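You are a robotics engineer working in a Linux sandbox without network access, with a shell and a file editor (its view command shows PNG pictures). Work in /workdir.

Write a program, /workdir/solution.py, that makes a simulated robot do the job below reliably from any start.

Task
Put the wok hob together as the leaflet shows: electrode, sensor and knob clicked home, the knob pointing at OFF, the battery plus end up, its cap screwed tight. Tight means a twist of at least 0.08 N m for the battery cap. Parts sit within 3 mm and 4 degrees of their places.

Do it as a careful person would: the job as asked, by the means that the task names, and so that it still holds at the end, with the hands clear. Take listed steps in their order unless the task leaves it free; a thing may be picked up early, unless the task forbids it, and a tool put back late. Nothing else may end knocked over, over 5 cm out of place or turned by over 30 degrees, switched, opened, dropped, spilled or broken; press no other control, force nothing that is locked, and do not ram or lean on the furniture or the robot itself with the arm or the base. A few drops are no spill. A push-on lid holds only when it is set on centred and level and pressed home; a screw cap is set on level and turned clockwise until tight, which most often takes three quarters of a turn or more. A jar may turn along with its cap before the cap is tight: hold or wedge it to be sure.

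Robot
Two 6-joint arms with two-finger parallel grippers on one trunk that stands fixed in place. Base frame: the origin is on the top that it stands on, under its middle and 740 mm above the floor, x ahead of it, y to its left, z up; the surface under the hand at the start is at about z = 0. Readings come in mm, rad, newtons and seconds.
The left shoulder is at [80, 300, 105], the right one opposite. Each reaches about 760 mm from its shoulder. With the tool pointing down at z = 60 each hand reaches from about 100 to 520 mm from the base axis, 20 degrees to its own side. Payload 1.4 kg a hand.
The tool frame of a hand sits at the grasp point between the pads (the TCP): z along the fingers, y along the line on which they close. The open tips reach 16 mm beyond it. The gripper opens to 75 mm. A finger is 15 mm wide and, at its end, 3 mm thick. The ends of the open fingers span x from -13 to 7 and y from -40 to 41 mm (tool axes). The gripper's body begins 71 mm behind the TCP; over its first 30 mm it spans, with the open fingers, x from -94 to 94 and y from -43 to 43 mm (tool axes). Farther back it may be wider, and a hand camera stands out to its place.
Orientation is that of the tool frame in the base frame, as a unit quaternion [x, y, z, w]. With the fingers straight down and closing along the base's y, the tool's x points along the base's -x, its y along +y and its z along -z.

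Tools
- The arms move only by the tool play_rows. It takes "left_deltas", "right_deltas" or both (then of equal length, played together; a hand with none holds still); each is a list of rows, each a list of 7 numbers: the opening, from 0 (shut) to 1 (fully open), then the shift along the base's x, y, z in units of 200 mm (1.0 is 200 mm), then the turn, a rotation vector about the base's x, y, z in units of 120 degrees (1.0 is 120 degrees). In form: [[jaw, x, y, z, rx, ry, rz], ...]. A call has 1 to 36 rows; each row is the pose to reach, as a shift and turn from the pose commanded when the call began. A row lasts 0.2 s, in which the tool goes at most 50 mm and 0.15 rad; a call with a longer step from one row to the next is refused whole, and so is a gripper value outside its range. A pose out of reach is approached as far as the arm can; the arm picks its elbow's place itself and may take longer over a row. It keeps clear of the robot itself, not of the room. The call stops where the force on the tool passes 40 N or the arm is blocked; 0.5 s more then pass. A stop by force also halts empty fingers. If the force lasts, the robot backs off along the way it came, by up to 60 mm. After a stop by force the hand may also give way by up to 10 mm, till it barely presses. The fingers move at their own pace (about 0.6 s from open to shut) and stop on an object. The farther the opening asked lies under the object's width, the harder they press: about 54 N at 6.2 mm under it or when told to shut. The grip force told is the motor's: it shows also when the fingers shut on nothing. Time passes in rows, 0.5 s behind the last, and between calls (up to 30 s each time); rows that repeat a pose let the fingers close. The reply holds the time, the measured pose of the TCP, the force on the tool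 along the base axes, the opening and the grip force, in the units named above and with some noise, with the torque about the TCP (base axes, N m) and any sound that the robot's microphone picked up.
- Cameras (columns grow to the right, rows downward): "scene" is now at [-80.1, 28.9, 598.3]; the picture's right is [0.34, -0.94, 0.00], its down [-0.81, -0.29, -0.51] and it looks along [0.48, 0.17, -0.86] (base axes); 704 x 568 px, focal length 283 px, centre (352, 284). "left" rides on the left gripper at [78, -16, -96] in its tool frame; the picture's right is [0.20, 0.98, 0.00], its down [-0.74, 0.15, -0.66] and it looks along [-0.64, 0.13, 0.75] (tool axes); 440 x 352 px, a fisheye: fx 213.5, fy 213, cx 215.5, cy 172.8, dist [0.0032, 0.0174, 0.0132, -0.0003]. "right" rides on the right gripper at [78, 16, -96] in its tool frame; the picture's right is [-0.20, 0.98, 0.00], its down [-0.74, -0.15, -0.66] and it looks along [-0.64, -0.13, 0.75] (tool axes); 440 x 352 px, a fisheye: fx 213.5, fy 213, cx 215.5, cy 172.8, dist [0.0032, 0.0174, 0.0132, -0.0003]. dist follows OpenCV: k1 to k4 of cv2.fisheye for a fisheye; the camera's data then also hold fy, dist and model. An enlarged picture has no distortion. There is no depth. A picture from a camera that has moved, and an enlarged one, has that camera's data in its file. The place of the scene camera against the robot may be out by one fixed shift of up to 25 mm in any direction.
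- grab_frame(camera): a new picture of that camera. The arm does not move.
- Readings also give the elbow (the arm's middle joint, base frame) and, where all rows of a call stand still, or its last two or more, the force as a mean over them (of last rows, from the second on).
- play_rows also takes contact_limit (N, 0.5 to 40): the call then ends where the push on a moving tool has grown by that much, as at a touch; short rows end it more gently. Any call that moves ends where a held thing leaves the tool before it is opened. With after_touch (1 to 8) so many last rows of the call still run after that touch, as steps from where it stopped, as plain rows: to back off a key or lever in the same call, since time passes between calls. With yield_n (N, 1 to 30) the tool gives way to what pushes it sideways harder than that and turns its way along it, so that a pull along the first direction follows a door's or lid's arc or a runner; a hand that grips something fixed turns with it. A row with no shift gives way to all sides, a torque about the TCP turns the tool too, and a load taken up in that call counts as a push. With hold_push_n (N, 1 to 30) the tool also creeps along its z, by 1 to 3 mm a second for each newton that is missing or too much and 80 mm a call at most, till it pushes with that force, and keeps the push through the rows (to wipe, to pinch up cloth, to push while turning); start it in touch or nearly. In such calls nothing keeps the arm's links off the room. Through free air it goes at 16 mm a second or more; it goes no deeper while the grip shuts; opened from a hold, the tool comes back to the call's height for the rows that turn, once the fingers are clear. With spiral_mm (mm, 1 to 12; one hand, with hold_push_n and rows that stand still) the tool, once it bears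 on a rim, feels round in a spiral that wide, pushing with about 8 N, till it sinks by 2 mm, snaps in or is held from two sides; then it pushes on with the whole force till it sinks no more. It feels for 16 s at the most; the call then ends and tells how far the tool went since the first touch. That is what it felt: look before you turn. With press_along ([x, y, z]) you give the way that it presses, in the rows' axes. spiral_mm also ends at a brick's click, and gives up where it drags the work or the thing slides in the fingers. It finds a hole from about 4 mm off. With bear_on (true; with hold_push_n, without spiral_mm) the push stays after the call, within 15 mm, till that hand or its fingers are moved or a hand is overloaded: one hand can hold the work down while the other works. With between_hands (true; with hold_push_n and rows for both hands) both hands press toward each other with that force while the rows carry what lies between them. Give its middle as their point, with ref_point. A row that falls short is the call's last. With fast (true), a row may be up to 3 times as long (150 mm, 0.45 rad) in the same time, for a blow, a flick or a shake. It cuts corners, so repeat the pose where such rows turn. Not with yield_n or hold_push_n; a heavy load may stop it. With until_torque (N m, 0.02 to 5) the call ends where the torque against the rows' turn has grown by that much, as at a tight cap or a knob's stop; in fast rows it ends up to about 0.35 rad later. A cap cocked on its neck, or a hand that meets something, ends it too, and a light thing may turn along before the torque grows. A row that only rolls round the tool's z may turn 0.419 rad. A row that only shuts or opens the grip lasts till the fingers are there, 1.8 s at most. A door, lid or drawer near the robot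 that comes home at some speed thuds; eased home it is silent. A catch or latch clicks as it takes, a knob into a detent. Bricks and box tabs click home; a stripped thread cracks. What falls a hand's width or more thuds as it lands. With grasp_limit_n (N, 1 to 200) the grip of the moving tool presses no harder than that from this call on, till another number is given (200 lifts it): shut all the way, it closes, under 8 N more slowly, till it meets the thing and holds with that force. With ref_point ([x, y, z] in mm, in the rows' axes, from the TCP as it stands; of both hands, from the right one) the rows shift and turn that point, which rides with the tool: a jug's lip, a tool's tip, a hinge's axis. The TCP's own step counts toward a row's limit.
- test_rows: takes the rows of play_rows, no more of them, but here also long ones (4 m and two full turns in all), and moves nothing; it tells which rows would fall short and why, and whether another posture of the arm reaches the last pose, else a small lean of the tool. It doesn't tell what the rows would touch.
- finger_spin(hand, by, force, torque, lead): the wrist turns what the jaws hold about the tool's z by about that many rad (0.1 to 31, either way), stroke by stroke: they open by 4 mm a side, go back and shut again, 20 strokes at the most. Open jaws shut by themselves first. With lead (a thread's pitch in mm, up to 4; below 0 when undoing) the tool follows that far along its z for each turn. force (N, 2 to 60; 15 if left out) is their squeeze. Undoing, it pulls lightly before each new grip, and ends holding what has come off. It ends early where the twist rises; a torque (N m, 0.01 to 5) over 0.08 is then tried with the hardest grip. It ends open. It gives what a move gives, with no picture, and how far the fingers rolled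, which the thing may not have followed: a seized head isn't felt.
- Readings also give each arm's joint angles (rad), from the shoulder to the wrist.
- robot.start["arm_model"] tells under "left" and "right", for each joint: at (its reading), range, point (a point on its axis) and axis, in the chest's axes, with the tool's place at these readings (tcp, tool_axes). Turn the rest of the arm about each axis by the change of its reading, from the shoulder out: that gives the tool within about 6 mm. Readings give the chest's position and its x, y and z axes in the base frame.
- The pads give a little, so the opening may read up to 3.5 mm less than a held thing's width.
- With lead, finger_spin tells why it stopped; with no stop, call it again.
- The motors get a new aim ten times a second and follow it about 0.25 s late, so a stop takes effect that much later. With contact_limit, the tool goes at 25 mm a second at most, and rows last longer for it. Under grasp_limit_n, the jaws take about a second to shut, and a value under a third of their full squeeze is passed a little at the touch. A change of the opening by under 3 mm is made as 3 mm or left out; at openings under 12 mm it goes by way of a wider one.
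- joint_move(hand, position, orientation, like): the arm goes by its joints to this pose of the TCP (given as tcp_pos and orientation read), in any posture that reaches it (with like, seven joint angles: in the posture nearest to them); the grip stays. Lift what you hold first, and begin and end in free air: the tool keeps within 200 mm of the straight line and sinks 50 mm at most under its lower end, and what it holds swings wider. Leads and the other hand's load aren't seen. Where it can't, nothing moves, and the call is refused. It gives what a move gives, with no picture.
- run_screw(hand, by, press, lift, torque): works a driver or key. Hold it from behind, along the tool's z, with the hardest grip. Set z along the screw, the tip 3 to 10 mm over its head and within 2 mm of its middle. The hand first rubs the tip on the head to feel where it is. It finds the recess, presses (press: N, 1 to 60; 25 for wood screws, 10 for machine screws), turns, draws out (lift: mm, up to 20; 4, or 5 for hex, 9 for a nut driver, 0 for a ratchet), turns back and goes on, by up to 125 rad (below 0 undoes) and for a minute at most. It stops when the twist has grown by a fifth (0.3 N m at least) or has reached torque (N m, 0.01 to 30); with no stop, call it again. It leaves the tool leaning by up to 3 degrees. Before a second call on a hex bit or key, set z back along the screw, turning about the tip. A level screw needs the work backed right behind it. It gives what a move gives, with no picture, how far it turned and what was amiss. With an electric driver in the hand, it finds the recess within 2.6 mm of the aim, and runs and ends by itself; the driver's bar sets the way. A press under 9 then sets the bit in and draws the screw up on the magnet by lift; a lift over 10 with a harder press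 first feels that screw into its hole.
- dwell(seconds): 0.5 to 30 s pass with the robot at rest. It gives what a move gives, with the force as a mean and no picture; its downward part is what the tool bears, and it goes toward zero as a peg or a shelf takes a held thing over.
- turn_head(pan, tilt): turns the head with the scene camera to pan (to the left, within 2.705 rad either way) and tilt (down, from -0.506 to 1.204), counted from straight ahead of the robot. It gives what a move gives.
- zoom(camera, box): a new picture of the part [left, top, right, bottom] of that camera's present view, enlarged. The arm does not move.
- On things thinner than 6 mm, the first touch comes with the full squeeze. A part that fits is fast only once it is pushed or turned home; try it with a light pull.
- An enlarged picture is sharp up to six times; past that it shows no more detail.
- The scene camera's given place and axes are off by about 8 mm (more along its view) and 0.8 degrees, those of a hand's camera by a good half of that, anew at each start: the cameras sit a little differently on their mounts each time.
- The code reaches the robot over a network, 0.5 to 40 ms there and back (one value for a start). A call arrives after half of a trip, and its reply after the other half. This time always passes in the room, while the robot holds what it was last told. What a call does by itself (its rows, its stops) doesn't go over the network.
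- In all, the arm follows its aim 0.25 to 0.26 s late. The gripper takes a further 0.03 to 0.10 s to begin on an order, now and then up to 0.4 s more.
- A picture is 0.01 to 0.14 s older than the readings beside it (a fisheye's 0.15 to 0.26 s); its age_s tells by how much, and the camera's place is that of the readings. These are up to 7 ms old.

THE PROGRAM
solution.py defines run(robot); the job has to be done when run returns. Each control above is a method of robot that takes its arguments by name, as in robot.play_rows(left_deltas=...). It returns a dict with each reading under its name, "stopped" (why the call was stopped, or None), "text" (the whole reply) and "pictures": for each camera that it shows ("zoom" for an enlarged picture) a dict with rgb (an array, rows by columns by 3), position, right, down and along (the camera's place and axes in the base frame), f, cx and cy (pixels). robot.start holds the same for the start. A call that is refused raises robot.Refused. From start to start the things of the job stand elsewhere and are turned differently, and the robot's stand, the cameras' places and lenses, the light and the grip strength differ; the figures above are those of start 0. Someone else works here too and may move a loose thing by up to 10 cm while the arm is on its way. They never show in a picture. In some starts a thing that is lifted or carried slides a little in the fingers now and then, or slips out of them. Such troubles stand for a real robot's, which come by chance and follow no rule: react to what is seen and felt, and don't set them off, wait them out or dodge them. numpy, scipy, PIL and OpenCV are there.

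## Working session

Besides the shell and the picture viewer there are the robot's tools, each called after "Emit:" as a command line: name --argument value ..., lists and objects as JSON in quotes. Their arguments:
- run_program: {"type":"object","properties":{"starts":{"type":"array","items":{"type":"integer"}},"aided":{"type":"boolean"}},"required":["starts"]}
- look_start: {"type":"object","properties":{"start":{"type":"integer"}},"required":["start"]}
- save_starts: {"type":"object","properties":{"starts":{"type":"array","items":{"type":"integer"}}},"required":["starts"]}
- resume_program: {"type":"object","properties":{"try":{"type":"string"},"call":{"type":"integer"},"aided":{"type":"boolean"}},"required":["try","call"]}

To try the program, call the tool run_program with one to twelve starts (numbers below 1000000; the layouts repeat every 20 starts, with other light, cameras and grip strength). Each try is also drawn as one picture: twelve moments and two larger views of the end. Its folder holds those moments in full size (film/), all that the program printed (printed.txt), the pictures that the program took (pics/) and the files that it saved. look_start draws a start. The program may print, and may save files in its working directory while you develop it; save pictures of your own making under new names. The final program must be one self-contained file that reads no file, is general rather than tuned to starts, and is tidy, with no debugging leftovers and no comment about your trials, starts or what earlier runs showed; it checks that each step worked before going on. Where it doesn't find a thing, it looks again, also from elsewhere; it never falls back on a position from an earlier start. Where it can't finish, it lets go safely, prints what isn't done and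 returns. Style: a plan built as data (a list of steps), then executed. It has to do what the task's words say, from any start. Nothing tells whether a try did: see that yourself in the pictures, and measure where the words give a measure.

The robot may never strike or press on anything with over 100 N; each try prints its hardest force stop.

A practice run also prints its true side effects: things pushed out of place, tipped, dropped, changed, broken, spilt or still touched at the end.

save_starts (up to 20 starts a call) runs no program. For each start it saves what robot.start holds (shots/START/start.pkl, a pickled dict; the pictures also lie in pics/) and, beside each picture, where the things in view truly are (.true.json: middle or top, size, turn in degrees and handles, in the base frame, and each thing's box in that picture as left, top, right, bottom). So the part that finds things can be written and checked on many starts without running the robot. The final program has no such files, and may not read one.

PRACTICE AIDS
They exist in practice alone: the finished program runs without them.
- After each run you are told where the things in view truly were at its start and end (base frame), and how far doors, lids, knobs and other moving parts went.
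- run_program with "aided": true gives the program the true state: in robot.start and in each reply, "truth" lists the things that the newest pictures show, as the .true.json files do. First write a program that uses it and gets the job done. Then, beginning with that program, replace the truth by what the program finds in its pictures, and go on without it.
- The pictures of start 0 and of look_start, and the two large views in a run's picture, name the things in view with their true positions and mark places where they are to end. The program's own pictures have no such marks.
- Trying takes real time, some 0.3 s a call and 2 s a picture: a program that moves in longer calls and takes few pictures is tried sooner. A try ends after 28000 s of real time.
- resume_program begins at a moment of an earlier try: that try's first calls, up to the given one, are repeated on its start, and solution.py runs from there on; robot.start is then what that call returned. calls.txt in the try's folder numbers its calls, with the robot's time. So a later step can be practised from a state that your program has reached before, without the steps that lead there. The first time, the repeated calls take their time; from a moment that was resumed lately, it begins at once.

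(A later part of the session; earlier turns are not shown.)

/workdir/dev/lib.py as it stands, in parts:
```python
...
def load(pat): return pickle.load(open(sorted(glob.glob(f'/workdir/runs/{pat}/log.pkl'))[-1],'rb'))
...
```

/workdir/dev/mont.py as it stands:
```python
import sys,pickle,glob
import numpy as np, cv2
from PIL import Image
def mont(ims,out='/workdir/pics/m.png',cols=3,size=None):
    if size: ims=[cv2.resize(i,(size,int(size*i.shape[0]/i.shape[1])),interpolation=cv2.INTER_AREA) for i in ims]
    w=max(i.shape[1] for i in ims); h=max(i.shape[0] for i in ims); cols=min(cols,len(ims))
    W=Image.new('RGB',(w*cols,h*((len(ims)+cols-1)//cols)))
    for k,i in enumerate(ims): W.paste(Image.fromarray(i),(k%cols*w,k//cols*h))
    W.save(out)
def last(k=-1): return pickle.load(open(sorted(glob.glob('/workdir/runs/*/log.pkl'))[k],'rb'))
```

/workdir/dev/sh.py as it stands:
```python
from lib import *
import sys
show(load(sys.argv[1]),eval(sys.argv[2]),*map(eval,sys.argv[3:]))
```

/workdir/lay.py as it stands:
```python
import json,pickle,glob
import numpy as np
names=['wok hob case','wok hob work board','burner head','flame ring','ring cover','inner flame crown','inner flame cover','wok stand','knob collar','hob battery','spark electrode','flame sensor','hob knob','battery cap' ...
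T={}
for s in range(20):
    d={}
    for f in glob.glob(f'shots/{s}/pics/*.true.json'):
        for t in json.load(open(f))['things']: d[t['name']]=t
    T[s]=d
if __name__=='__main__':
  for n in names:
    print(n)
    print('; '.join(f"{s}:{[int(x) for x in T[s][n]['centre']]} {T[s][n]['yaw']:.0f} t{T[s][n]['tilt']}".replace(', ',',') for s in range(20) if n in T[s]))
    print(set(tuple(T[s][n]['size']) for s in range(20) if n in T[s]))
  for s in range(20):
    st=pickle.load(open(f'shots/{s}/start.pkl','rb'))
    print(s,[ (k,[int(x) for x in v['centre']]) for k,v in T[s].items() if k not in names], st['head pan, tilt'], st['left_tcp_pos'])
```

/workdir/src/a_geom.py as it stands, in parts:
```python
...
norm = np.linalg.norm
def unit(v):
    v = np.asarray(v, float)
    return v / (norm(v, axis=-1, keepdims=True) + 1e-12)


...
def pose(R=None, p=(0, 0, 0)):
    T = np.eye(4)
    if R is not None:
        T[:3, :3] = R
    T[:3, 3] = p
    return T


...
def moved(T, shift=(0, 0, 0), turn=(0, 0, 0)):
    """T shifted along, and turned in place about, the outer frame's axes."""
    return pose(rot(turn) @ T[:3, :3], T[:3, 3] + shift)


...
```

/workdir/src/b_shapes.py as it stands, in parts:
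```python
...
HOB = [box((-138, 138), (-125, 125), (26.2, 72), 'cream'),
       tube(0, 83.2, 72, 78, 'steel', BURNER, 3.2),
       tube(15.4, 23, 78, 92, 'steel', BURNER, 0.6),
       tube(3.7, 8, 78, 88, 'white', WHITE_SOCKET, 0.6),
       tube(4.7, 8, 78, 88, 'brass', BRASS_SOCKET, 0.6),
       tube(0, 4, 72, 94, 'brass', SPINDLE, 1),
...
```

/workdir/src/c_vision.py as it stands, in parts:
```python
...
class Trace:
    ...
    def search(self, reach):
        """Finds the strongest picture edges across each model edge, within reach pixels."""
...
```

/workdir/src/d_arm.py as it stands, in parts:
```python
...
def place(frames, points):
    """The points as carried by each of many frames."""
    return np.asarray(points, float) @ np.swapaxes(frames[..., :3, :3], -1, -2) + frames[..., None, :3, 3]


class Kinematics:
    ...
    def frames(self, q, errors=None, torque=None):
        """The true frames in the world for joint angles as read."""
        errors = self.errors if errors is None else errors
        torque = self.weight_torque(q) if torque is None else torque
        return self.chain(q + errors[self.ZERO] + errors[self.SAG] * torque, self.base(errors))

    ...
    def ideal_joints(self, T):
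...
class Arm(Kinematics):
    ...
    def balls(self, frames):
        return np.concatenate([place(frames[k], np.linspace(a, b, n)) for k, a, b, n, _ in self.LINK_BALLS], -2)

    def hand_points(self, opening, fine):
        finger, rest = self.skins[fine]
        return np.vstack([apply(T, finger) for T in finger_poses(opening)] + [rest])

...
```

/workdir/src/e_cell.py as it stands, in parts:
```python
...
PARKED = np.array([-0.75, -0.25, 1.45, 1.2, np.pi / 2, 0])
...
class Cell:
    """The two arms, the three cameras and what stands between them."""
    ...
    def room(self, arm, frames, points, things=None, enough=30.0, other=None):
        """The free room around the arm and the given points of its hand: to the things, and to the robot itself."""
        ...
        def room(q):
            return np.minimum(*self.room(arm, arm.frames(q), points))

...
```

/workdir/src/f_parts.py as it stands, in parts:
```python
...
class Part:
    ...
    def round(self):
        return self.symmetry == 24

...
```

View /workdir/start0/pics/000_scene.png

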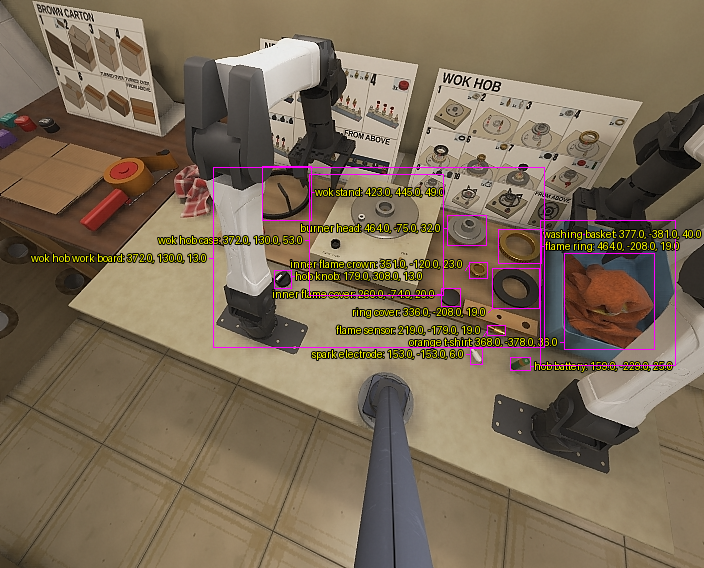

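```bash
cd /workdir/dev; cat > t9.py <<'E'
from lib import *
import re
L=load('010*')
class F: pass
r=F(); r.start=L['start']; c=Cell(r); a=c.arms['right']; a.errors*=0
print(L['out'][0][4]['text'][:600]); print(L['out'][20][4]['text'][:900])
for z,th,ph,Ts,rep in L['out']:
    t=rep['text']
    q=a.ideal_joints(np.array(Ts)); body=c.room(a,a.frames(q),a.hand_points(75,False),[(HOB,pose(p=(5000,0,0)))],other=PARKED)[1]
    print(z,th,ph,len(Ts),'rmin',200-6*(len(Ts)-1),'body %.0f'%body[-1],[ (l[:110]) for l in t.split('\n') if 'body' in l or 'short' in l][:1])
E
python3 t9.py; cd ..; python3 lay.py | head -42
```

```text
right hand would fall short: row 13, 14, 15, 16, 17, 18, 19, 20, 21, 22 (row 13: the arm would meet the robot's body; short by 7.0 mm and 0.0 rad; no clear posture reaches the last pose from here)
right hand would fall short: row 22 (row 22: the arm would meet the robot's body; short by 7.0 mm and 0.0 rad; no clear posture reaches the last pose from here; it does with the tool turned by [-0.227, 0.122, 0.07] rad about the base axes)
25 -45 -120 22 rmin 74 body -35 ["right hand would fall short: row 13, 14, 15, 16, 17, 18, 19, 20, 21, 22 (row 13: the arm would meet the robot'"]
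25 -45 -90 22 rmin 74 body -21 ["right hand would fall short: row 18, 19, 20, 21, 22 (row 18: the arm would meet the robot's body; short by 9.0"]
25 -45 -60 22 rmin 74 body -16 ["right hand would fall short: row 22 (row 22: the arm would meet the robot's body; short by 5.0 mm and 0.0 rad;"]
25 -45 -30 22 rmin 74 body -2 []
25 -45 30 22 rmin 74 body 0 ["right hand would fall short: row 21, 22 (row 21: the arm would meet the robot's body; short by 3.0 mm and 0.0 "]
25 -45 60 22 rmin 74 body -8 ["right hand would fall short: row 19, 20, 21, 22 (row 19: the arm would meet the robot's body; short by 4.0 mm "]
25 -45 90 22 rmin 74 body -21 ["right hand would fall short: row 17, 18, 19, 20, 21, 22 (row 17: the arm would meet the robot's body; short by"]
25 -45 120 22 rmin 74 body -39 ['right hand would fall short: row 12, 13, 14, 15, 16, 17, 18, 19, 20, 21, 22 (row 12: the arm would meet the ro']
25 -30 -120 22 rmin 74 body -35 ['right hand would fall short: row 10, 11, 12, 13, 14, 15, 16, 17, 18, 19, 20, 21, 22 (row 10: the arm would mee']
25 -30 -90 22 rmin 74 body -29 ["right hand would fall short: row 15, 16, 17, 18, 19, 20, 21, 22 (row 15: the arm would meet the robot's body; "]
25 -30 -60 22 rmin 74 body -13 ["right hand would fall short: row 22 (row 22: the arm would meet the robot's body; short by 7.0 mm and 0.0 rad;"]
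25 -30 -30 22 rmin 74 body 1 []
25 -30 0 22 rmin 74 body -13 ["right hand would fall short: row 19, 20, 21, 22 (row 19: the arm would meet the robot's body; short by 9.0 mm "]
25 -30 30 22 rmin 74 body -14 ["right hand would fall short: row 18, 19, 20, 21, 22 (row 18: the arm would meet the robot's body; short by 9.0"]
25 -30 60 22 rmin 74 body -8 ["right hand would fall short: row 18, 19, 20, 21, 22 (row 18: the arm would meet the robot's body; short by 5.0"]
25 -30 90 22 rmin 74 body -25 ["right hand would fall short: row 16, 17, 18, 19, 20, 21, 22 (row 16: the arm would meet the robot's body; shor"]
25 -30 120 22 rmin 74 body -42 ['right hand would fall short: row 9, 10, 11, 12, 13, 14, 15, 16, 17, 18, 19, 20, 21, 22 (row 9: the arm would m']
25 -15 -120 22 rmin 74 body -28 ['right hand would fall short: row 11, 12, 13, 14, 15, 16, 17, 18, 19, 20, 21, 22 (row 11: the arm would meet th']
25 -15 -90 22 rmin 74 body -33 ["right hand would fall short: row 14, 15, 16, 17, 18, 19, 20, 21, 22 (row 14: the arm would meet the robot's bo"]
25 -15 -60 22 rmin 74 body -10 ["right hand would fall short: row 19, 20, 21, 22 (row 19: the arm would meet the robot's body; short by 8.0 mm "]
25 -15 -30 22 rmin 74 body 3 ["right hand would fall short: row 22 (row 22: the arm would meet the robot's body; short by 7.0 mm and 0.0 rad;"]
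25 -15 0 22 rmin 74 body -22 ["right hand would fall short: row 13, 14, 15, 16, 17, 18, 19, 20, 21, 22 (row 13: the arm would meet the robot'"]
25 -15 30 22 rmin 74 body -17 ["right hand would fall short: row 13, 14, 15, 16, 17, 18, 19, 20, 21, 22 (row 13: the arm would meet the robot'"]
25 -15 60 22 rmin 74 body -13 ["right hand would fall short: row 18, 19, 20, 21, 22 (row 18: the arm would meet the robot's body; short by 5.0"]
25 -15 90 22 rmin 74 body -27 ["right hand would fall short: row 15, 16, 17, 18, 19, 20, 21, 22 (row 15: the arm would meet the robot's body; "]
25 -15 120 22 rmin 74 body -34 ['right hand would fall short: row 10, 11, 12, 13, 14, 15, 16, 17, 18, 19, 20, 21, 22 (row 10: the arm would mee']
25 0 -120 22 rmin 74 body -29 ['right hand would fall short: row 10, 11, 12, 13, 14, 15, 16, 17, 18, 19, 20, 21, 22 (row 10: the arm would mee']
25 0 -90 22 rmin 74 body -30 ["right hand would fall short: row 13, 14, 15, 16, 17, 18, 19, 20, 21, 22 (row 13: the arm would meet the robot'"]
25 0 -60 22 rmin 74 body -21 ["right hand would fall short: row 16, 17, 18, 19, 20, 21, 22 (row 16: the arm would meet the robot's body; shor"]
25 0 -30 22 rmin 74 body 0 ["right hand would fall short: row 21, 22 (row 21: the arm would meet the robot's body; short by 7.0 mm and 0.0 "]
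25 0 0 22 rmin 74 body -17 ['right hand would fall short: row 8, 9, 10, 11, 12, 13, 14, 15, 16, 17, 18, 19, 20, 21, 22 (row 8: the arm woul']
25 0 30 22 rmin 74 body -15 ['right hand would fall short: row 9, 10, 11, 12, 13, 14, 15, 16, 17, 18, 19, 20, 21, 22 (row 9: the arm would m']
25 0 60 22 rmin 74 body -21 ["right hand would fall short: row 15, 16, 17, 18, 19, 20, 21, 22 (row 15: the arm would meet the robot's body; "]
25 0 90 22 rmin 74 body -35 ["right hand would fall short: row 14, 15, 16, 17, 18, 19, 20, 21, 22 (row 14: the arm would meet the robot's bo"]
25 0 120 22 rmin 74 body -36 ['right hand would fall short: row 10, 11, 12, 13, 14, 15, 16, 17, 18, 19, 20, 21, 22 (row 10: the arm would mee']
25 15 -90 22 rmin 74 body -33 ["right hand would fall short: row 13, 14, 15, 16, 17, 18, 19, 20, 21, 22 (row 13: the arm would meet the robot'"]
25 15 -60 22 rmin 74 body -35 ["right hand would fall short: row 13, 14, 15, 16, 17, 18, 19, 20, 21, 22 (row 13: the arm would meet the robot'"]
25 15 -30 22 rmin 74 body -18 ["right hand would fall short: row 15, 16, 17, 18, 19, 20, 21, 22 (row 15: the arm would meet the robot's body; "]
25 15 0 22 rmin 74 body -17 ['right hand would fall short: row 3, 4, 5, 6, 7, 8, 9, 10, 11, 12, 13, 14, 15, 16, 17, 18, 19, 20, 21, 22 (row ']
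25 15 30 22 rmin 74 body -18 ['right hand would fall short: row 6, 7, 8, 9, 10, 11, 12, 13, 14, 15, 16, 17, 18, 19, 20, 21, 22 (row 6: the ar']
25 15 60 22 rmin 74 body -35 ["right hand would fall short: row 14, 15, 16, 17, 18, 19, 20, 21, 22 (row 14: the arm would meet the robot's bo"]
25 15 90 22 rmin 74 body -30 ["right hand would fall short: row 13, 14, 15, 16, 17, 18, 19, 20, 21, 22 (row 13: the arm would meet the robot'"]
60 -45 -120 22 rmin 74 body -30 ['right hand would fall short: row 10, 11, 12, 13, 14, 15, 16, 17, 18, 19, 20, 21, 22 (row 10: the arm would mee']
60 -45 -60 22 rmin 74 body -18 ["right hand would fall short: row 21, 22 (row 21: the arm would meet the robot's body; short by 9.0 mm and 0.0 "]
60 -45 60 22 rmin 74 body -12 ["right hand would fall short: row 21, 22 (row 21: the arm would meet the robot's body; short by 9.0 mm and 0.0 "]
60 -45 120 22 rmin 74 body -41 ['right hand would fall short: row 9, 10, 11, 12, 13, 14, 15, 16, 17, 18, 19, 20, 21, 22 (row 9: the arm would m']
60 -30 -120 22 rmin 74 body -33 ['right hand would fall short: row 10, 11, 12, 13, 14, 15, 16, 17, 18, 19, 20, 21, 22 (row 10: the arm would mee']
60 -30 -60 22 rmin 74 body -15 ["right hand would fall short: row 19, 20, 21, 22 (row 19: the arm would meet the robot's body; short by 5.0 mm "]
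60 -30 0 22 rmin 74 body -5 ["right hand would fall short: row 20, 21, 22 (row 20: the arm would meet the robot's body; short by 5.0 mm and "]
60 -30 60 22 rmin 74 body -13 ["right hand would fall short: row 19, 20, 21, 22 (row 19: the arm would meet the robot's body; short by 5.0 mm "]
60 -30 120 22 rmin 74 body -39 ['right hand would fall short: row 10, 11, 12, 13, 14, 15, 16, 17, 18, 19, 20, 21, 22 (row 10: the arm would mee']
60 -15 -120 22 rmin 74 body -32 ['right hand would fall short: row 10, 11, 12, 13, 14, 15, 16, 17, 18, 19, 20, 21, 22 (row 10: the arm would mee']
60 -15 -60 22 rmin 74 body -13 ["right hand would fall short: row 17, 18, 19, 20, 21, 22 (row 17: the arm would meet the robot's body; short by"]
60 -15 0 22 rmin 74 body -12 ["right hand would fall short: row 17, 18, 19, 20, 21, 22 (row 17: the arm would meet the robot's body; short by"]
60 -15 60 22 rmin 74 body -16 ["right hand would fall short: row 17, 18, 19, 20, 21, 22 (row 17: the arm would meet the robot's body; short by"]
60 -15 120 22 rmin 74 body -34 ['right hand would fall short: row 10, 11, 12, 13, 14, 15, 16, 17, 18, 19, 20, 21, 22 (row 10: the arm would mee']
60 0 -120 22 rmin 74 body -35 ['right hand would fall short: row 10, 11, 12, 13, 14, 15, 16, 17, 18, 19, 20, 21, 22 (row 10: the arm would mee']
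60 0 -60 22 rmin 74 body -24 ["right hand would fall short: row 16, 17, 18, 19, 20, 21, 22 (row 16: the arm would meet the robot's body; shor"]
60 0 0 22 rmin 74 body -20 ['right hand would fall short: row 11, 12, 13, 14, 15, 16, 17, 18, 19, 20, 21, 22 (row 11: the arm would meet th']
60 0 60 22 rmin 74 body -21 ["right hand would fall short: row 15, 16, 17, 18, 19, 20, 21, 22 (row 15: the arm would meet the robot's body; "]
60 0 120 22 rmin 74 body -32 ['right hand would fall short: row 10, 11, 12, 13, 14, 15, 16, 17, 18, 19, 20, 21, 22 (row 10: the arm would mee']
60 15 -60 22 rmin 74 body -31 ["right hand would fall short: row 14, 15, 16, 17, 18, 19, 20, 21, 22 (row 14: the arm would meet the robot's bo"]
60 15 0 22 rmin 74 body -19 ['right hand would fall short: row 5, 6, 7, 8, 9, 10, 11, 12, 13, 14, 15, 16, 17, 18, 19, 20, 21, 22 (row 5: the']
60 15 60 22 rmin 74 body -31 ["right hand would fall short: row 13, 14, 15, 16, 17, 18, 19, 20, 21, 22 (row 13: the arm would meet the robot'"]
wok hob case
0:[372,130,53] -90 t0; 1:[372,130,53] -90 t0; 2:[372,80,53] -90 t0; 3:[372,130,53] -90 t0; 4:[372,130,53] -90 t0; 5:[372,130,53] -90 t0; 6:[372,130,53] -90 t0; 8:[372,130,53] -90 t0; 10:[372,30,53] -90 t0; 11:[372,230,53] -90 t0; 12:[372,230,53] -90 t0; 13:[372,130,53] -90 t0; 14:[372,130,53] -90 t0; 16:[372,130,53] -90 t0; 17:[372,30,53] -90 t0; 18:[372,130,53] -90 t0; 19:[372,30,53] -90 t0
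{(250.0, 276.0, 82.0)}
wok hob work board
0:[372,130,13] -90 t0; 1:[372,130,13] -90 t0; 3:[372,130,13] -90 t0; 4:[372,130,13] -90 t0; 5:[372,130,13] -90 t0; 6:[372,130,13] -90 t0; 8:[372,130,13] -90 t0; 11:[372,230,13] -90 t0; 12:[372,230,13] -90 t0; 13:[372,130,13] -90 t0; 14:[372,130,13] -90 t0; 16:[372,130,13] -90 t0; 18:[372,130,13] -90 t0
{(800.0, 310.0, 26.0)}
burner head
0:[464,-75,32] -90 t0; 1:[464,-75,32] -90 t0; 2:[464,-125,32] -90 t0; 3:[464,-75,32] -90 t0; 4:[464,-75,32] -90 t0; 5:[456,-65,32] -169 t0; 6:[464,-75,32] -90 t0; 7:[464,-175,32] -90 t0; 8:[464,-75,32] -90 t0; 9:[455,-174,32] -168 t0; 10:[464,-175,32] -90 t0; 11:[464,25,32] -90 t0; 12:[464,25,32] -90 t0; 13:[464,-75,32] -90 t0; 14:[457,-89,32] -2 t0; 15:[464,-225,32] -90 t0; 16:[464,-75,32] -90 t0; 17:[464,-175,32] -90 t0; 18:[464,-75,32] -90 t0; 19:[451,-170,32] -180 t0
{(96.0, 96.0, 40.0)}
flame ring
0:[464,-208,19] -90 t0; 1:[464,-208,19] -90 t0; 2:[464,-258,19] -90 t0; 3:[464,-208,19] -90 t0; 4:[464,-208,19] -90 t0; 5:[464,-208,19] -90 t0; 6:[464,-208,19] -90 t0; 7:[464,-308,19] -90 t0; 8:[464,-208,19] -90 t0; 9:[464,-308,19] -90 t0; 10:[464,-308,19] -90 t0; 11:[464,-108,19] -90 t0; 12:[464,-108,19] -90 t0; 13:[464,-208,19] -90 t0; 14:[464,-208,19] -90 t0; 15:[464,-358,19] -90 t0; 16:[464,-208,19] -90 t0; 17:[464,-308,19] -90 t0; 18:[464,-208,19] -90 t0; 19:[464,-308,19] -90 t0
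{(96.0, 96.0, 14.0)}
ring cover
0:[336,-208,19] -90 t0; 1:[336,-208,19] -90 t0; 2:[336,-258,19] -90 t0; 3:[336,-208,19] -90 t0; 4:[336,-208,19] -90 t0; 5:[337,-188,19] -86 t0; 6:[336,-208,19] -90 t0; 7:[336,-308,19] -90 t0; 8:[336,-208,19] -90 t0; 9:[336,-308,19] -90 t0; 10:[321,-286,19] -6 t0; 11:[323,-92,19] -18 t0; 12:[336,-108,19] -90 t0; 13:[336,-208,19] -90 t0; 14:[336,-208,19] -90 t0; 15:[336,-358,19] -90 t0; 16:[336,-208,19] -90 t0; 17:[336,-308,19] -90 t0; 18:[336,-208,19] -90 t0; 19:[336,-308,19] -90 t0
{(100.0, 100.0, 14.0)}
inner flame crown
0:[351,-120,23] -73 t0; 1:[340,-117,23] 85 t0; 2:[363,-160,23] 21 t0; 3:[338,-104,23] 32 t0; 4:[361,-67,23] -78 t0; 5:[362,-89,23] -95 t0; 6:[337,-72,23] 93 t0; 7:[374,-181,23] -157 t0; 8:[170,-20,11] 143 t0; 9:[341,-215,23] -149 t0; 10:[204,-127,12] -180 t5; 11:[371,21,23] 141 t0; 12:[348,1,23] -94 t0; 13:[369,-40,23] 75 t0; 14:[323,-44,23] -50 t0; 15:[187,-177,11] 70 t0; 16:[384,-70,23] -179 t0; 17:[368,-164,23] -161 t0; 18:[305,-114,23] 149 t0; 19:[352,-170,23] -90 t0
{(38.0, 38.0, 22.0)}
inner flame cover
0:[260,-74,20] 169 t0; 1:[189,-202,8] -135 t0; 2:[151,-257,8] 7 t0; 3:[255,-58,20] 57 t0; 4:[277,-86,20] -111 t0; 5:[195,-221,8] -5 t0; 6:[166,-89,8] 84 t0; 7:[184,-324,8] -162 t0; 8:[239,-77,20] -169 t0; 9:[176,-318,8] -84 t0; 10:[167,-335,8] -3 t0; 11:[158,-62,8] 108 t0; 12:[227,58,20] 147 t0; 13:[257,-67,20] -162 t0; 14:[173,-43,8] -159 t0; 15:[161,-264,8] -31 t0; 16:[149,-67,8] 77 t0; 17:[234,-137,20] -8 t0; 18:[154,-257,8] 27 t0; 19:[184,-305,8] -9 t0
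{(42.0, 42.0, 16.0)}
wok stand
0:[423,445,49] 96 t0; 1:[420,385,49] -90 t0; 2:[418,444,49] -180 t0; 3:[422,364,49] -2 t0; 4:[420,385,49] -90 t0; 5:[410,406,49] 14 t0; 6:[420,385,49] -90 t0; 7:[420,285,49] -90 t0; 8:[420,385,49] -90 t0; 9:[420,285,49] -90 t0; 10:[420,285,49] -90 t0; 11:[420,485,49] -90 t0; 12:[420,485,49] -90 t0; 13:[408,401,49] -179 t0; 14:[420,385,49] -90 t0; 15:[433,282,49] -94 t0; 16:[420,456,49] -90 t0; 17:[420,285,49] -90 t0; 18:[420,385,49] -90 t0; 19:[420,285,49] -90 t0
{(186.0, 186.0, 74.0)}
knob collar
0:[280,437,17] -179 t0; 1:[263,412,17] 40 t0; 2:[262,340,17] -90 t0; 3:[265,419,17] 47 t0; 4:[342,539,13] -131 t22; 5:[262,390,17] -90 t0; 6:[262,390,17] -90 t0; 7:[275,296,17] 156 t0; 8:[370,528,17] -176 t0; 9:[349,425,17] 40 t0; 10:[280,316,17] -17 t0; 11:[317,635,14] 33 t27; 12:[382,622,17] -16 t0; 13:[262,390,17] -90 t0; 14:[262,390,17] -90 t0; 15:[280,255,17] 120 t0; 16:[262,390,17] -90 t0; 17:[276,302,17] -81 t0; 18:[262,390,17] -90 t0; 19:[262,290,17] -90 t0
{(48.0, 46.0, 9.0)}
hob battery
0:[159,-229,25] -93 t0; 1:[163,-264,25] 12 t0; 2:[247,-285,37] -90 t0; 3:[207,-232,25] -142 t0; 4:[176,-262,25] 139 t0; 5:[247,-235,37] -90 t0; 6:[165,-269,25] -116 t0; 7:[247,-335,37] -90 t0; 8:[170,-255,25] -124 t0; 9:[247,-335,37] -90 t0; 10:[247,-335,37] -90 t0; 11:[175,-148,25] -69 t0; 12:[176,-138,25] -159 t0; 13:[188,-274,25] 158 t0; 14:[170,-239,25] -67 t0; 16:[150,-255,25] 104 t0; 17:[195,-375,25] 68 t0; 18:[209,-236,25] -65 t0
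{(14.0, 14.0, 50.0)}
spark electrode
0:[153,-153,6] 134 t90; 1:[158,-74,6] 154 t90; 2:[279,-178,18] -180 t90; 3:[198,-96,6] -170 t90; 4:[184,-114,6] -117 t90; 5:[267,-54,18] 131 t90; 6:[233,-84,18] -126 t90; 7:[192,-204,6] -171 t90; 8:[283,-73,18] 179 t90; 9:[166,-158,6] -136 t90; 10:[278,-159,18] -116 t90; 11:[206,58,6] 159 t90; 12:[155,-41,6] -159 t90; 13:[206,-130,6] -24 t90; 14:[164,-137,6] 109 t90; 15:[278,-269,18] -178 t90; 16:[203,-71,6] -173 t90; 17:[173,-235,6] -167 t90; 18:[205,-99,6] -19 t90; 19:[231,-194,18] 97 t90
{(12.0, 12.0, 35.0)}
flame sensor
0:[219,-179,19] -96 t90; 1:[172,-147,7] 170 t90; 2:[220,-196,18] -175 t90; 3:[153,-180,7] 142 t90; 4:[222,-150,18] 5 t90; 5:[201,-174,6] 177 t90; 6:[185,-220,7] -156 t90; 7:[247,-280,36] -90 t0; 8:[217,-171,18] -25 t90; 9:[152,-237,7] 128 t90; 10:[183,-234,7] -166 t90; 11:[203,-115,10] -164 t72; 12:[158,-87,7] 58 t90; 13:[182,-191,7] -61 t90; 14:[247,-180,36] -90 t0; 15:[201,-331,7] 62 t90; 16:[205,-205,6] -159 t90; 17:[159,-286,7] -40 t90; 18:[153,-157,7] -68 t90; 19:[160,-222,7] 161 t90
{(13.0, 13.0, 37.0)}
hob knob
0:[179,308,13] 77 t0; 1:[185,272,13] 61 t0; 2:[220,270,25] 2 t0; 3:[285,304,25] 175 t0; 4:[162,293,13] 20 t0; 5:[186,258,13] -63 t0; 6:[181,286,13] -39 t0; 7:[156,208,13] -19 t0; 8:[218,295,25] -42 t0; 9:[155,179,13] 139 t0; 10:[204,187,20] -88 t28; 12:[206,446,21] -94 t32; 13:[186,274,13] 53 t0; 14:[186,258,13] 98 t0; 15:[163,184,13] 14 t0; 16:[219,318,25] -155 t0; 17:[157,156,13] 66 t0; 18:[158,235,13] 45 t0; 19:[262,210,25] -65 t0
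{(38.0, 38.0, 27.0)}
battery cap
0:[200,431,13] 116 t0; 1:[251,501,25] 83 t0; 2:[199,384,13] 165 t0; 3:[250,501,25] -126 t0; 4:[177,433,13] -96 t0; 5:[196,507,13] 47 t0; 6:[254,560,15] 173 t87; 7:[232,372,25] -169 t0; 8:[198,447,13] -27 t0; 9:[243,318,25] 151 t0; 10:[252,458,13] -50 t0; 11:[197,529,13] -67 t0; 12:[172,597,13] -35 t0; 13:[197,440,13] -167 t0; 15:[224,340,25] -103 t0; 18:[196,473,13] 45 t0; 19:[182,336,13] 168 t0
{(30.0, 30.0, 25.0)}Exception ignored on flushing sys.stdout:
BrokenPipeError: [Errno 32] Broken pipe
```

```bash
cd /workdir/dev; cat > t9.py <<'E'
from lib import *
import re
L=load('010*')
class F: pass
r=F(); r.start=L['start']; c=Cell(r); a=c.arms['right']; a.errors*=0
D=[]
for z,th,ph,Ts,rep in L['out']:
    m=re.search(r'\(row (\d+): .*?short by ([\d.]+)',rep['text'])
    if not m: continue
    T=moved(Ts[int(m[1])-1],(3,0,0)); q=a.ideal_joints(T[None]); fr=a.frames(q); B=a.balls(fr)[0]; hp=a.hand_points(52,True); H=place(fr[6],hp)[0]
    d=norm(H[:,None]-B[None,:13],axis=2)-a.radii[:13]; i,j=np.unravel_index(d.argmin(),d.shape)
    e=norm(B[15:,None]-B[None,:7],axis=2)-a.radii[:7]-a.radii[15:,None]; k,l=np.unravel_index(e.argmin(),e.shape)
    print(z,th,ph,'r %.0f'%(T[0,3]-a.foot[0]),'hand %.0f'%d.min(),hp[i].round(),j,(H[i]-a.foot).round(),'| wrist %.0f'%e.min(),15+k,l,q[0,1:4].round(2))
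E
python3 t9.py
```

```text
25 -45 -120 r 131 hand 8 [  7. -48. -97.] 2 [ 58. -31.  99.] | wrist 31 19 2 [-0.01  2.7   0.99]
25 -45 -90 r 101 hand 6 [  5. -50. -53.] 1 [ 52. -34.  66.] | wrist 59 19 2 [0.18 2.52 1.13]
25 -45 -60 r 77 hand -4 [  5. -28.  14.] 0 [46. -3. 19.] | wrist 73 19 2 [0.26 2.43 1.21]
25 -45 30 r 83 hand -1 [ 105.   35. -110.] 4 [ 68.  32. 176.] | wrist 96 19 2 [0.35 2.31 1.26]
25 -45 60 r 95 hand 3 [ 105.   35. -110.] 4 [ 66.  21. 176.] | wrist 87 19 2 [0.3  2.37 1.22]
25 -45 90 r 107 hand 11 [  5.  50. -53.] 1 [58. 34. 66.] | wrist 63 19 2 [0.19 2.5  1.13]
25 -45 120 r 137 hand 13 [  7.  48. -97.] 2 [64. 31. 99.] | wrist 35 19 2 [-0.01  2.69  0.97]
25 -30 -120 r 149 hand 21 [-35. -48. -97.] 2 [ 68. -44.  91.] | wrist 35 19 2 [-0.31  2.69  0.95]
25 -30 -90 r 119 hand 18 [  5. -50. -68.] 2 [ 70. -30.  86.] | wrist 57 19 2 [-0.09  2.55  1.07]
25 -30 -60 r 77 hand -3 [  5. -28.  14.] 0 [47. -5. 16.] | wrist 54 19 2 [-0.04  2.52  1.15]
25 -30 0 r 95 hand 1 [ 110.    8. -110.] 4 [ 54.   8. 175.] | wrist 95 19 2 [0.13 2.34 1.19]
25 -30 30 r 101 hand 1 [ 94.  33. -97.] 3 [ 56.  12. 157.] | wrist 95 19 2 [0.12 2.35 1.18]
25 -30 60 r 101 hand 15 [ 94.  33. -97.] 3 [ 56. -12. 157.] | wrist 75 19 2 [0.03 2.45 1.14]
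25 -30 90 r 113 hand 12 [  5.  50. -53.] 1 [64. 22. 73.] | wrist 53 19 2 [-0.1   2.56  1.08]
25 -30 120 r 155 hand 26 [-35.  48. -97.] 2 [74. 44. 91.] | wrist 40 19 2 [-0.3   2.68  0.93]
25 -15 -120 r 143 hand 14 [-52. -48. -97.] 2 [ 64. -41. 105.] | wrist 30 19 2 [-0.52  2.68  1.01]
25 -15 -90 r 125 hand 18 [  5. -50. -68.] 2 [ 76. -13.  92.] | wrist 50 19 2 [-0.33  2.58  1.04]
25 -15 -60 r 95 hand 7 [  7. -48. -66.] 2 [ 59. -33.  91.] | wrist 51 19 2 [-0.28  2.55  1.09]
25 -15 -30 r 77 hand 4 [ 92.   4. -88.] 2 [ 22.  37. 134.] | wrist 50 19 2 [-0.27  2.55  1.12]
25 -15 0 r 131 hand 5 [ 110.    8. -110.] 3 [ 53.   8. 159.] | wrist 109 19 2 [-0.02  2.34  1.08]
25 -15 30 r 131 hand 5 [ 105.   35. -110.] 3 [ 50.  -6. 158.] | wrist 103 19 2 [-0.05  2.37  1.07]
25 -15 60 r 101 hand 12 [  7.  48. -66.] 2 [65. 33. 91.] | wrist 57 19 2 [-0.26  2.54  1.08]
25 -15 90 r 119 hand 12 [  5.  50. -68.] 2 [70. 13. 92.] | wrist 45 19 2 [-0.35  2.59  1.06]
25 -15 120 r 149 hand 19 [-52.  48. -97.] 2 [ 70.  41. 105.] | wrist 35 19 2 [-0.49  2.67  0.99]
25 0 -120 r 149 hand 19 [-74. -50. -68.] 2 [ 69. -39.  93.] | wrist 42 19 2 [-0.52  2.6   1.05]
25 0 -90 r 131 hand 22 [-13. -50. -68.] 2 [ 81. -13.  93.] | wrist 47 19 2 [-0.49  2.59  1.04]
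25 0 -60 r 113 hand 8 [  7. -48. -82.] 2 [ 68. -18. 107.] | wrist 49 19 2 [-0.48  2.59  1.03]
25 0 -30 r 83 hand 0 [  72.   -0. -107.] 2 [ 21.  36. 132.] | wrist 33 19 2 [-0.56  2.63  1.08]
25 0 0 r 161 hand 0 [ 110.    8. -110.] 2 [ 51.   8. 135.] | wrist 113 19 2 [-0.18  2.39  0.93]
25 0 30 r 155 hand 2 [ 105.   35. -110.] 2 [ 47. -22. 135.] | wrist 102 19 2 [-0.22  2.43  0.94]
25 0 60 r 119 hand 14 [  7.  48. -82.] 2 [ 74.  18. 106.] | wrist 55 19 2 [-0.45  2.57  1.02]
25 0 90 r 125 hand 16 [-13.  50. -68.] 2 [76. 13. 93.] | wrist 42 19 2 [-0.52  2.6   1.05]
25 0 120 r 149 hand 19 [-74.  50. -68.] 2 [69. 39. 93.] | wrist 42 19 2 [-0.52  2.6   1.05]
25 15 -90 r 131 hand 20 [-25. -50. -68.] 2 [81. -7. 97.] | wrist 44 19 2 [-0.53  2.59  1.09]
25 15 -60 r 131 hand 13 [  7. -48. -97.] 2 [ 73.   4. 117.] | wrist 49 19 2 [-0.58  2.61  0.98]
25 15 -30 r 119 hand 5 [  72.   -0. -107.] 2 [ 35.  48. 110.] | wrist 42 19 2 [-0.69  2.66  0.94]
25 15 0 r 191 hand -5 [ 110.    8. -110.] 2 [ 56.   8. 102.] | wrist 113 19 2 [-0.33  2.49  0.72]
25 15 30 r 173 hand -3 [ 105.   35. -110.] 2 [ 43. -34. 104.] | wrist 94 19 2 [-0.4   2.53  0.79]
25 15 60 r 125 hand 7 [  7.  48. -97.] 2 [ 67.  -4. 117.] | wrist 44 19 2 [-0.61  2.63  1.  ]
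25 15 90 r 131 hand 20 [-25.  50. -68.] 2 [81.  7. 97.] | wrist 44 19 2 [-0.53  2.59  1.09]
60 -45 -120 r 149 hand 22 [-18. -48. -97.] 2 [ 67. -47. 116.] | wrist 39 19 2 [-0.15  2.61  1.14]
60 -45 -60 r 83 hand -1 [  5. -28.  14.] 1 [52. -3. 54.] | wrist 75 19 2 [0.16 2.36 1.37]
60 -45 60 r 83 hand -1 [ 5. 28. 14.] 1 [52.  3. 54.] | wrist 75 19 2 [0.16 2.36 1.37]
60 -45 120 r 155 hand 26 [-32.  48. -85.] 2 [72. 48. 98.] | wrist 44 19 2 [-0.14  2.6   1.12]
60 -30 -120 r 149 hand 19 [-50. -50. -68.] 2 [ 68. -42.  94.] | wrist 40 19 2 [-0.4   2.59  1.15]
60 -30 -60 r 95 hand 11 [  5. -29.   9.] 1 [65. -7. 55.] | wrist 73 19 2 [-0.07  2.38  1.31]
60 -30 0 r 89 hand 1 [ 110.    8. -110.] 4 [ 48.   8. 210.] | wrist 93 19 2 [0.03 2.29 1.35]
60 -30 60 r 95 hand 11 [ 5. 29.  9.] 1 [65.  7. 55.] | wrist 73 19 2 [-0.07  2.38  1.31]
60 -30 120 r 149 hand 19 [-50.  50. -68.] 2 [68. 42. 94.] | wrist 40 19 2 [-0.4   2.59  1.15]
60 -15 -120 r 149 hand 18 [-63. -50. -59.] 2 [ 68. -41. 101.] | wrist 46 19 2 [-0.54  2.54  1.16]
60 -15 -60 r 107 hand 14 [  5. -50. -53.] 2 [ 69. -32. 112.] | wrist 71 19 2 [-0.3   2.41  1.24]
60 -15 0 r 107 hand -4 [ 110.    8. -110.] 4 [ 29.   8. 194.] | wrist 93 19 2 [-0.18  2.33  1.25]
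60 -15 60 r 107 hand 14 [  5.  50. -53.] 2 [ 69.  32. 112.] | wrist 71 19 2 [-0.3   2.41  1.24]
60 -15 120 r 149 hand 18 [-63.  50. -59.] 2 [ 68.  41. 101.] | wrist 46 19 2 [-0.54  2.54  1.16]
60 0 -120 r 149 hand 18 [-70. -50. -53.] 2 [ 71. -36. 113.] | wrist 56 19 2 [-0.55  2.48  1.21]
60 0 -60 r 113 hand 9 [  5. -50. -53.] 2 [ 68. -20. 113.] | wrist 63 19 2 [-0.51  2.46  1.19]
60 0 0 r 143 hand 3 [ 110.    8. -110.] 3 [ 33.   8. 170.] | wrist 105 19 2 [-0.3   2.34  1.1 ]
60 0 60 r 119 hand 15 [  5.  50. -53.] 2 [ 74.  20. 113.] | wrist 68 19 2 [-0.49  2.45  1.18]
60 0 120 r 149 hand 18 [-70.  50. -53.] 2 [ 71.  36. 113.] | wrist 56 19 2 [-0.55  2.48  1.21]
60 15 -60 r 125 hand 12 [  5. -50. -53.] 2 [ 73.  -9. 110.] | wrist 60 19 2 [-0.64  2.49  1.15]
60 15 0 r 179 hand -3 [ 110.    8. -110.] 2 [ 44.   8. 137.] | wrist 112 19 2 [-0.43  2.4   0.9 ]
60 15 60 r 131 hand 18 [  5.  50. -53.] 2 [ 79.   9. 110.] | wrist 65 19 2 [-0.61  2.48  1.13]
```

```bash
cd /workdir/dev; grep -n "electrode\|true" ../runs/009_start3/notes.txt | head -14 | cut -c1-260; cat > t9.py <<'E'
from lib import *
L=load('009_start3')
class F: pass
r=F(); r.start=L['start']; c=Cell(r)
eye=np.array(L['views'][3]['pic']['position']); print(eye)
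for h,a in c.arms.items():
    a.errors*=0; print(a.low,a.high)
    P=np.array([(x,y,12) for x in range(130,540,15) for y in (range(0,690,15) if h=='left' else range(-470,0,15))],float); R=unit(P-eye)
    Q=np.array([(y,l,e,w,np.pi/2,0) for y in (-1.2,-.9,-.75,-.6,-.3,0) for l in (-.25,-.5,-.7,-.9) for e in (1.0,1.2,1.45,1.7) for w in (.4,.8,1.2)])
    out=[]
    for q in Q:
        fr=a.frames(q[None]); B=np.vstack([a.balls(fr)[0],place(fr[6],a.hand_points(75,False))[0]]); rad=np.r_[a.radii,[12]*(len(B)-len(a.radii))]
        to=B-eye; d=np.sqrt(np.abs((to*to).sum(1)-(R@to.T)**2)); out.append(((d<rad).any(1).sum(),q[:4].tolist(),fr[6][0,:3,3].round().tolist()))
    print(h,len(P)); print([o for o in out if o[1]==[-.75,-.25,1.45,1.2]])
    for l in (-.25,-.5,-.7,-.9):
        for o in sorted([o for o in out if o[1][1]==l])[:4]: print('  ',o)
E
python3 t9.py
```

```text
3:[10s c8 v4] measure electrode [3] [0.16] [95] x [ 0.05  0.21 -0.  ] [-2.12 11.66 -6.9 ] sd [0.32 0.32 0.49] cam [-0. -0. -0.] hob [1.]
4:[10s c8 v4] measure electrode [3] [0.53] [91] x [ 0.03 -0.45  0.02] [-11.4   -2.01  -4.78] sd [0.29 0.2  0.48] cam [-0.01 -0.    0.  ] hob [1.]
5:[10s c8 v4] measure electrode [3] [0.24] [99] x [-0.43 -0.91 -0.  ] [-0.11  0.64  1.77] sd [0.31 0.29 0.49] cam [-0.   -0.    0.01] hob [1.]
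6:[10s c8 v4] measure electrode [3] [0.92] [92] x [-0.02 -0.14  0.03] [-0.22 -0.04 -0.64] sd [0.28 0.19 0.48] cam [-0. -0.  0.] hob [1.]
37:[73s c63 v43] electrode cost 5.63 [('L', -45, 12.4, 1.2, '')]
38:[77s c65 v44] measure electrode [43] [0.34] [152] x [-0.95 -0.36  0.34] [ 0.52  0.07 -4.35] sd [1.17 1.56 0.83] cam [ 0.46 -0.38 -0.22] hob [0.]
39:[77s c65 v44] true (array([-174., -226.,    6.]), -170.0, 90, [-1.0, 13.0]) [-174.97 -226.51    6.36]
40:[80s c67 v45] measure electrode [44] [0.16] [96] x [-0.54  0.28 -0.08] [-1.17  6.51 -2.71] sd [0.33 0.35 0.49] cam [-0.01 -0.01  0.  ] hob [1.]
41:[80s c67 v45] measure electrode [44] [0.5] [90] x [ 0.03 -0.43  0.02] [-12.13  -2.13  -4.9 ] sd [0.29 0.2  0.48] cam [-0.01 -0.    0.  ] hob [1.]
42:[80s c67 v45] measure electrode [44] [0.25] [99] x [-0.36 -0.99  0.02] [ 0.09 -0.49  4.12] sd [0.31 0.25 0.49] cam [-0.   -0.    0.01] hob [1.]
43:[80s c67 v45] measure electrode [44] [0.93] [92] x [-0.02 -0.12  0.02] [-0.07 -0.01 -0.57] sd [0.28 0.19 0.48] cam [-0.01 -0.    0.  ] hob [1.]
44:[81s c67 v45] electrode cost 5.62 [('L', -45, 12.4, 1.2, '')]
45:[85s c69 v46] measure electrode [45] [0.73] [150] x [-1.57  0.2   0.33] [-0.1  -0.02 -0.04] sd [1.17 1.54 0.82] cam [ 0.59 -0.32  0.61] hob [0.]
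46:[85s c69 v46] true (array([-174., -226.,    6.]), -170.0, 90, [-1.0, 13.0]) [-175.59 -225.92    6.36]
[-72.   13.3 602.1]
[-2.58 -1.54  0.03 -1.54  0.03 -2.06] [3.02 2.06 3.05 1.54 3.11 2.06]
left 1288
[(np.int64(161), [-0.75, -0.25, 1.45, 1.2], [273.0, 499.0, 299.0])]
   (np.int64(117), [0.0, -0.25, 1.0, 0.4], [375.0, 300.0, 639.0])
   (np.int64(117), [0.0, -0.25, 1.0, 0.8], [379.0, 300.0, 542.0])
   (np.int64(117), [0.0, -0.25, 1.0, 1.2], [345.0, 300.0, 451.0])
   (np.int64(117), [0.0, -0.25, 1.2, 0.4], [423.0, 300.0, 562.0])
   (np.int64(15), [0.0, -0.5, 1.0, 0.4], [234.0, 300.0, 695.0])
   (np.int64(15), [0.0, -0.5, 1.0, 0.8], [262.0, 300.0, 602.0])
   (np.int64(15), [0.0, -0.5, 1.0, 1.2], [251.0, 300.0, 506.0])
   (np.int64(15), [0.0, -0.5, 1.2, 0.4], [300.0, 300.0, 633.0])
   (np.int64(12), [-0.75, -0.7, 1.0, 0.4], [99.0, 337.0, 714.0])
   (np.int64(12), [-0.75, -0.7, 1.0, 0.8], [133.0, 368.0, 629.0])
   (np.int64(12), [-0.75, -0.7, 1.0, 1.2], [139.0, 374.0, 532.0])
   (np.int64(13), [-0.6, -0.7, 1.0, 0.4], [104.0, 330.0, 714.0])
   (np.int64(12), [-0.9, -0.9, 1.0, 0.4], [18.0, 247.0, 709.0])
   (np.int64(12), [-0.9, -0.9, 1.0, 0.8], [56.0, 295.0, 634.0])
   (np.int64(12), [-0.75, -0.9, 1.0, 0.4], [10.0, 254.0, 709.0])
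   (np.int64(12), [-0.75, -0.9, 1.0, 0.8], [55.0, 296.0, 634.0])
[-2.58 -1.54  0.03 -1.54  0.03 -2.06] [3.02 2.06 3.05 1.54 3.11 2.06]
right 896
[(np.int64(23), [-0.75, -0.25, 1.45, 1.2], [273.0, -499.0, 299.0])]
   (np.int64(23), [-0.75, -0.25, 1.0, 0.4], [291.0, -515.0, 639.0])
   (np.int64(23), [-0.75, -0.25, 1.0, 0.8], [293.0, -517.0, 542.0])
   (np.int64(23), [-0.75, -0.25, 1.0, 1.2], [268.0, -494.0, 451.0])
   (np.int64(23), [-0.75, -0.25, 1.2, 0.4], [326.0, -548.0, 562.0])
   (np.int64(15), [-0.6, -0.5, 1.0, 0.4], [204.0, -398.0, 695.0])
   (np.int64(15), [-0.6, -0.5, 1.0, 0.8], [226.0, -414.0, 602.0])
   (np.int64(15), [-0.6, -0.5, 1.0, 1.2], [218.0, -408.0, 506.0])
   (np.int64(15), [-0.6, -0.5, 1.2, 0.4], [258.0, -435.0, 633.0])
   (np.int64(12), [-0.9, -0.7, 1.0, 0.4], [93.0, -342.0, 714.0])
   (np.int64(12), [-0.9, -0.7, 1.0, 0.8], [122.0, -378.0, 629.0])
   (np.int64(12), [-0.9, -0.7, 1.0, 1.2], [127.0, -385.0, 532.0])
   (np.int64(12), [-0.9, -0.7, 1.2, 0.4], [141.0, -402.0, 666.0])
   (np.int64(12), [-0.9, -0.9, 1.0, 0.4], [18.0, -247.0, 709.0])
   (np.int64(12), [-0.9, -0.9, 1.0, 0.8], [56.0, -295.0, 634.0])
   (np.int64(12), [-0.9, -0.9, 1.0, 1.2], [73.0, -317.0, 541.0])
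   (np.int64(12), [-0.9, -0.9, 1.2, 0.4], [70.0, -313.0, 676.0])
```

```bash
cd /workdir/dev; python3 sh.py 009_start3 '[43,45,44]' 440 3
```

```text
(no output)
```

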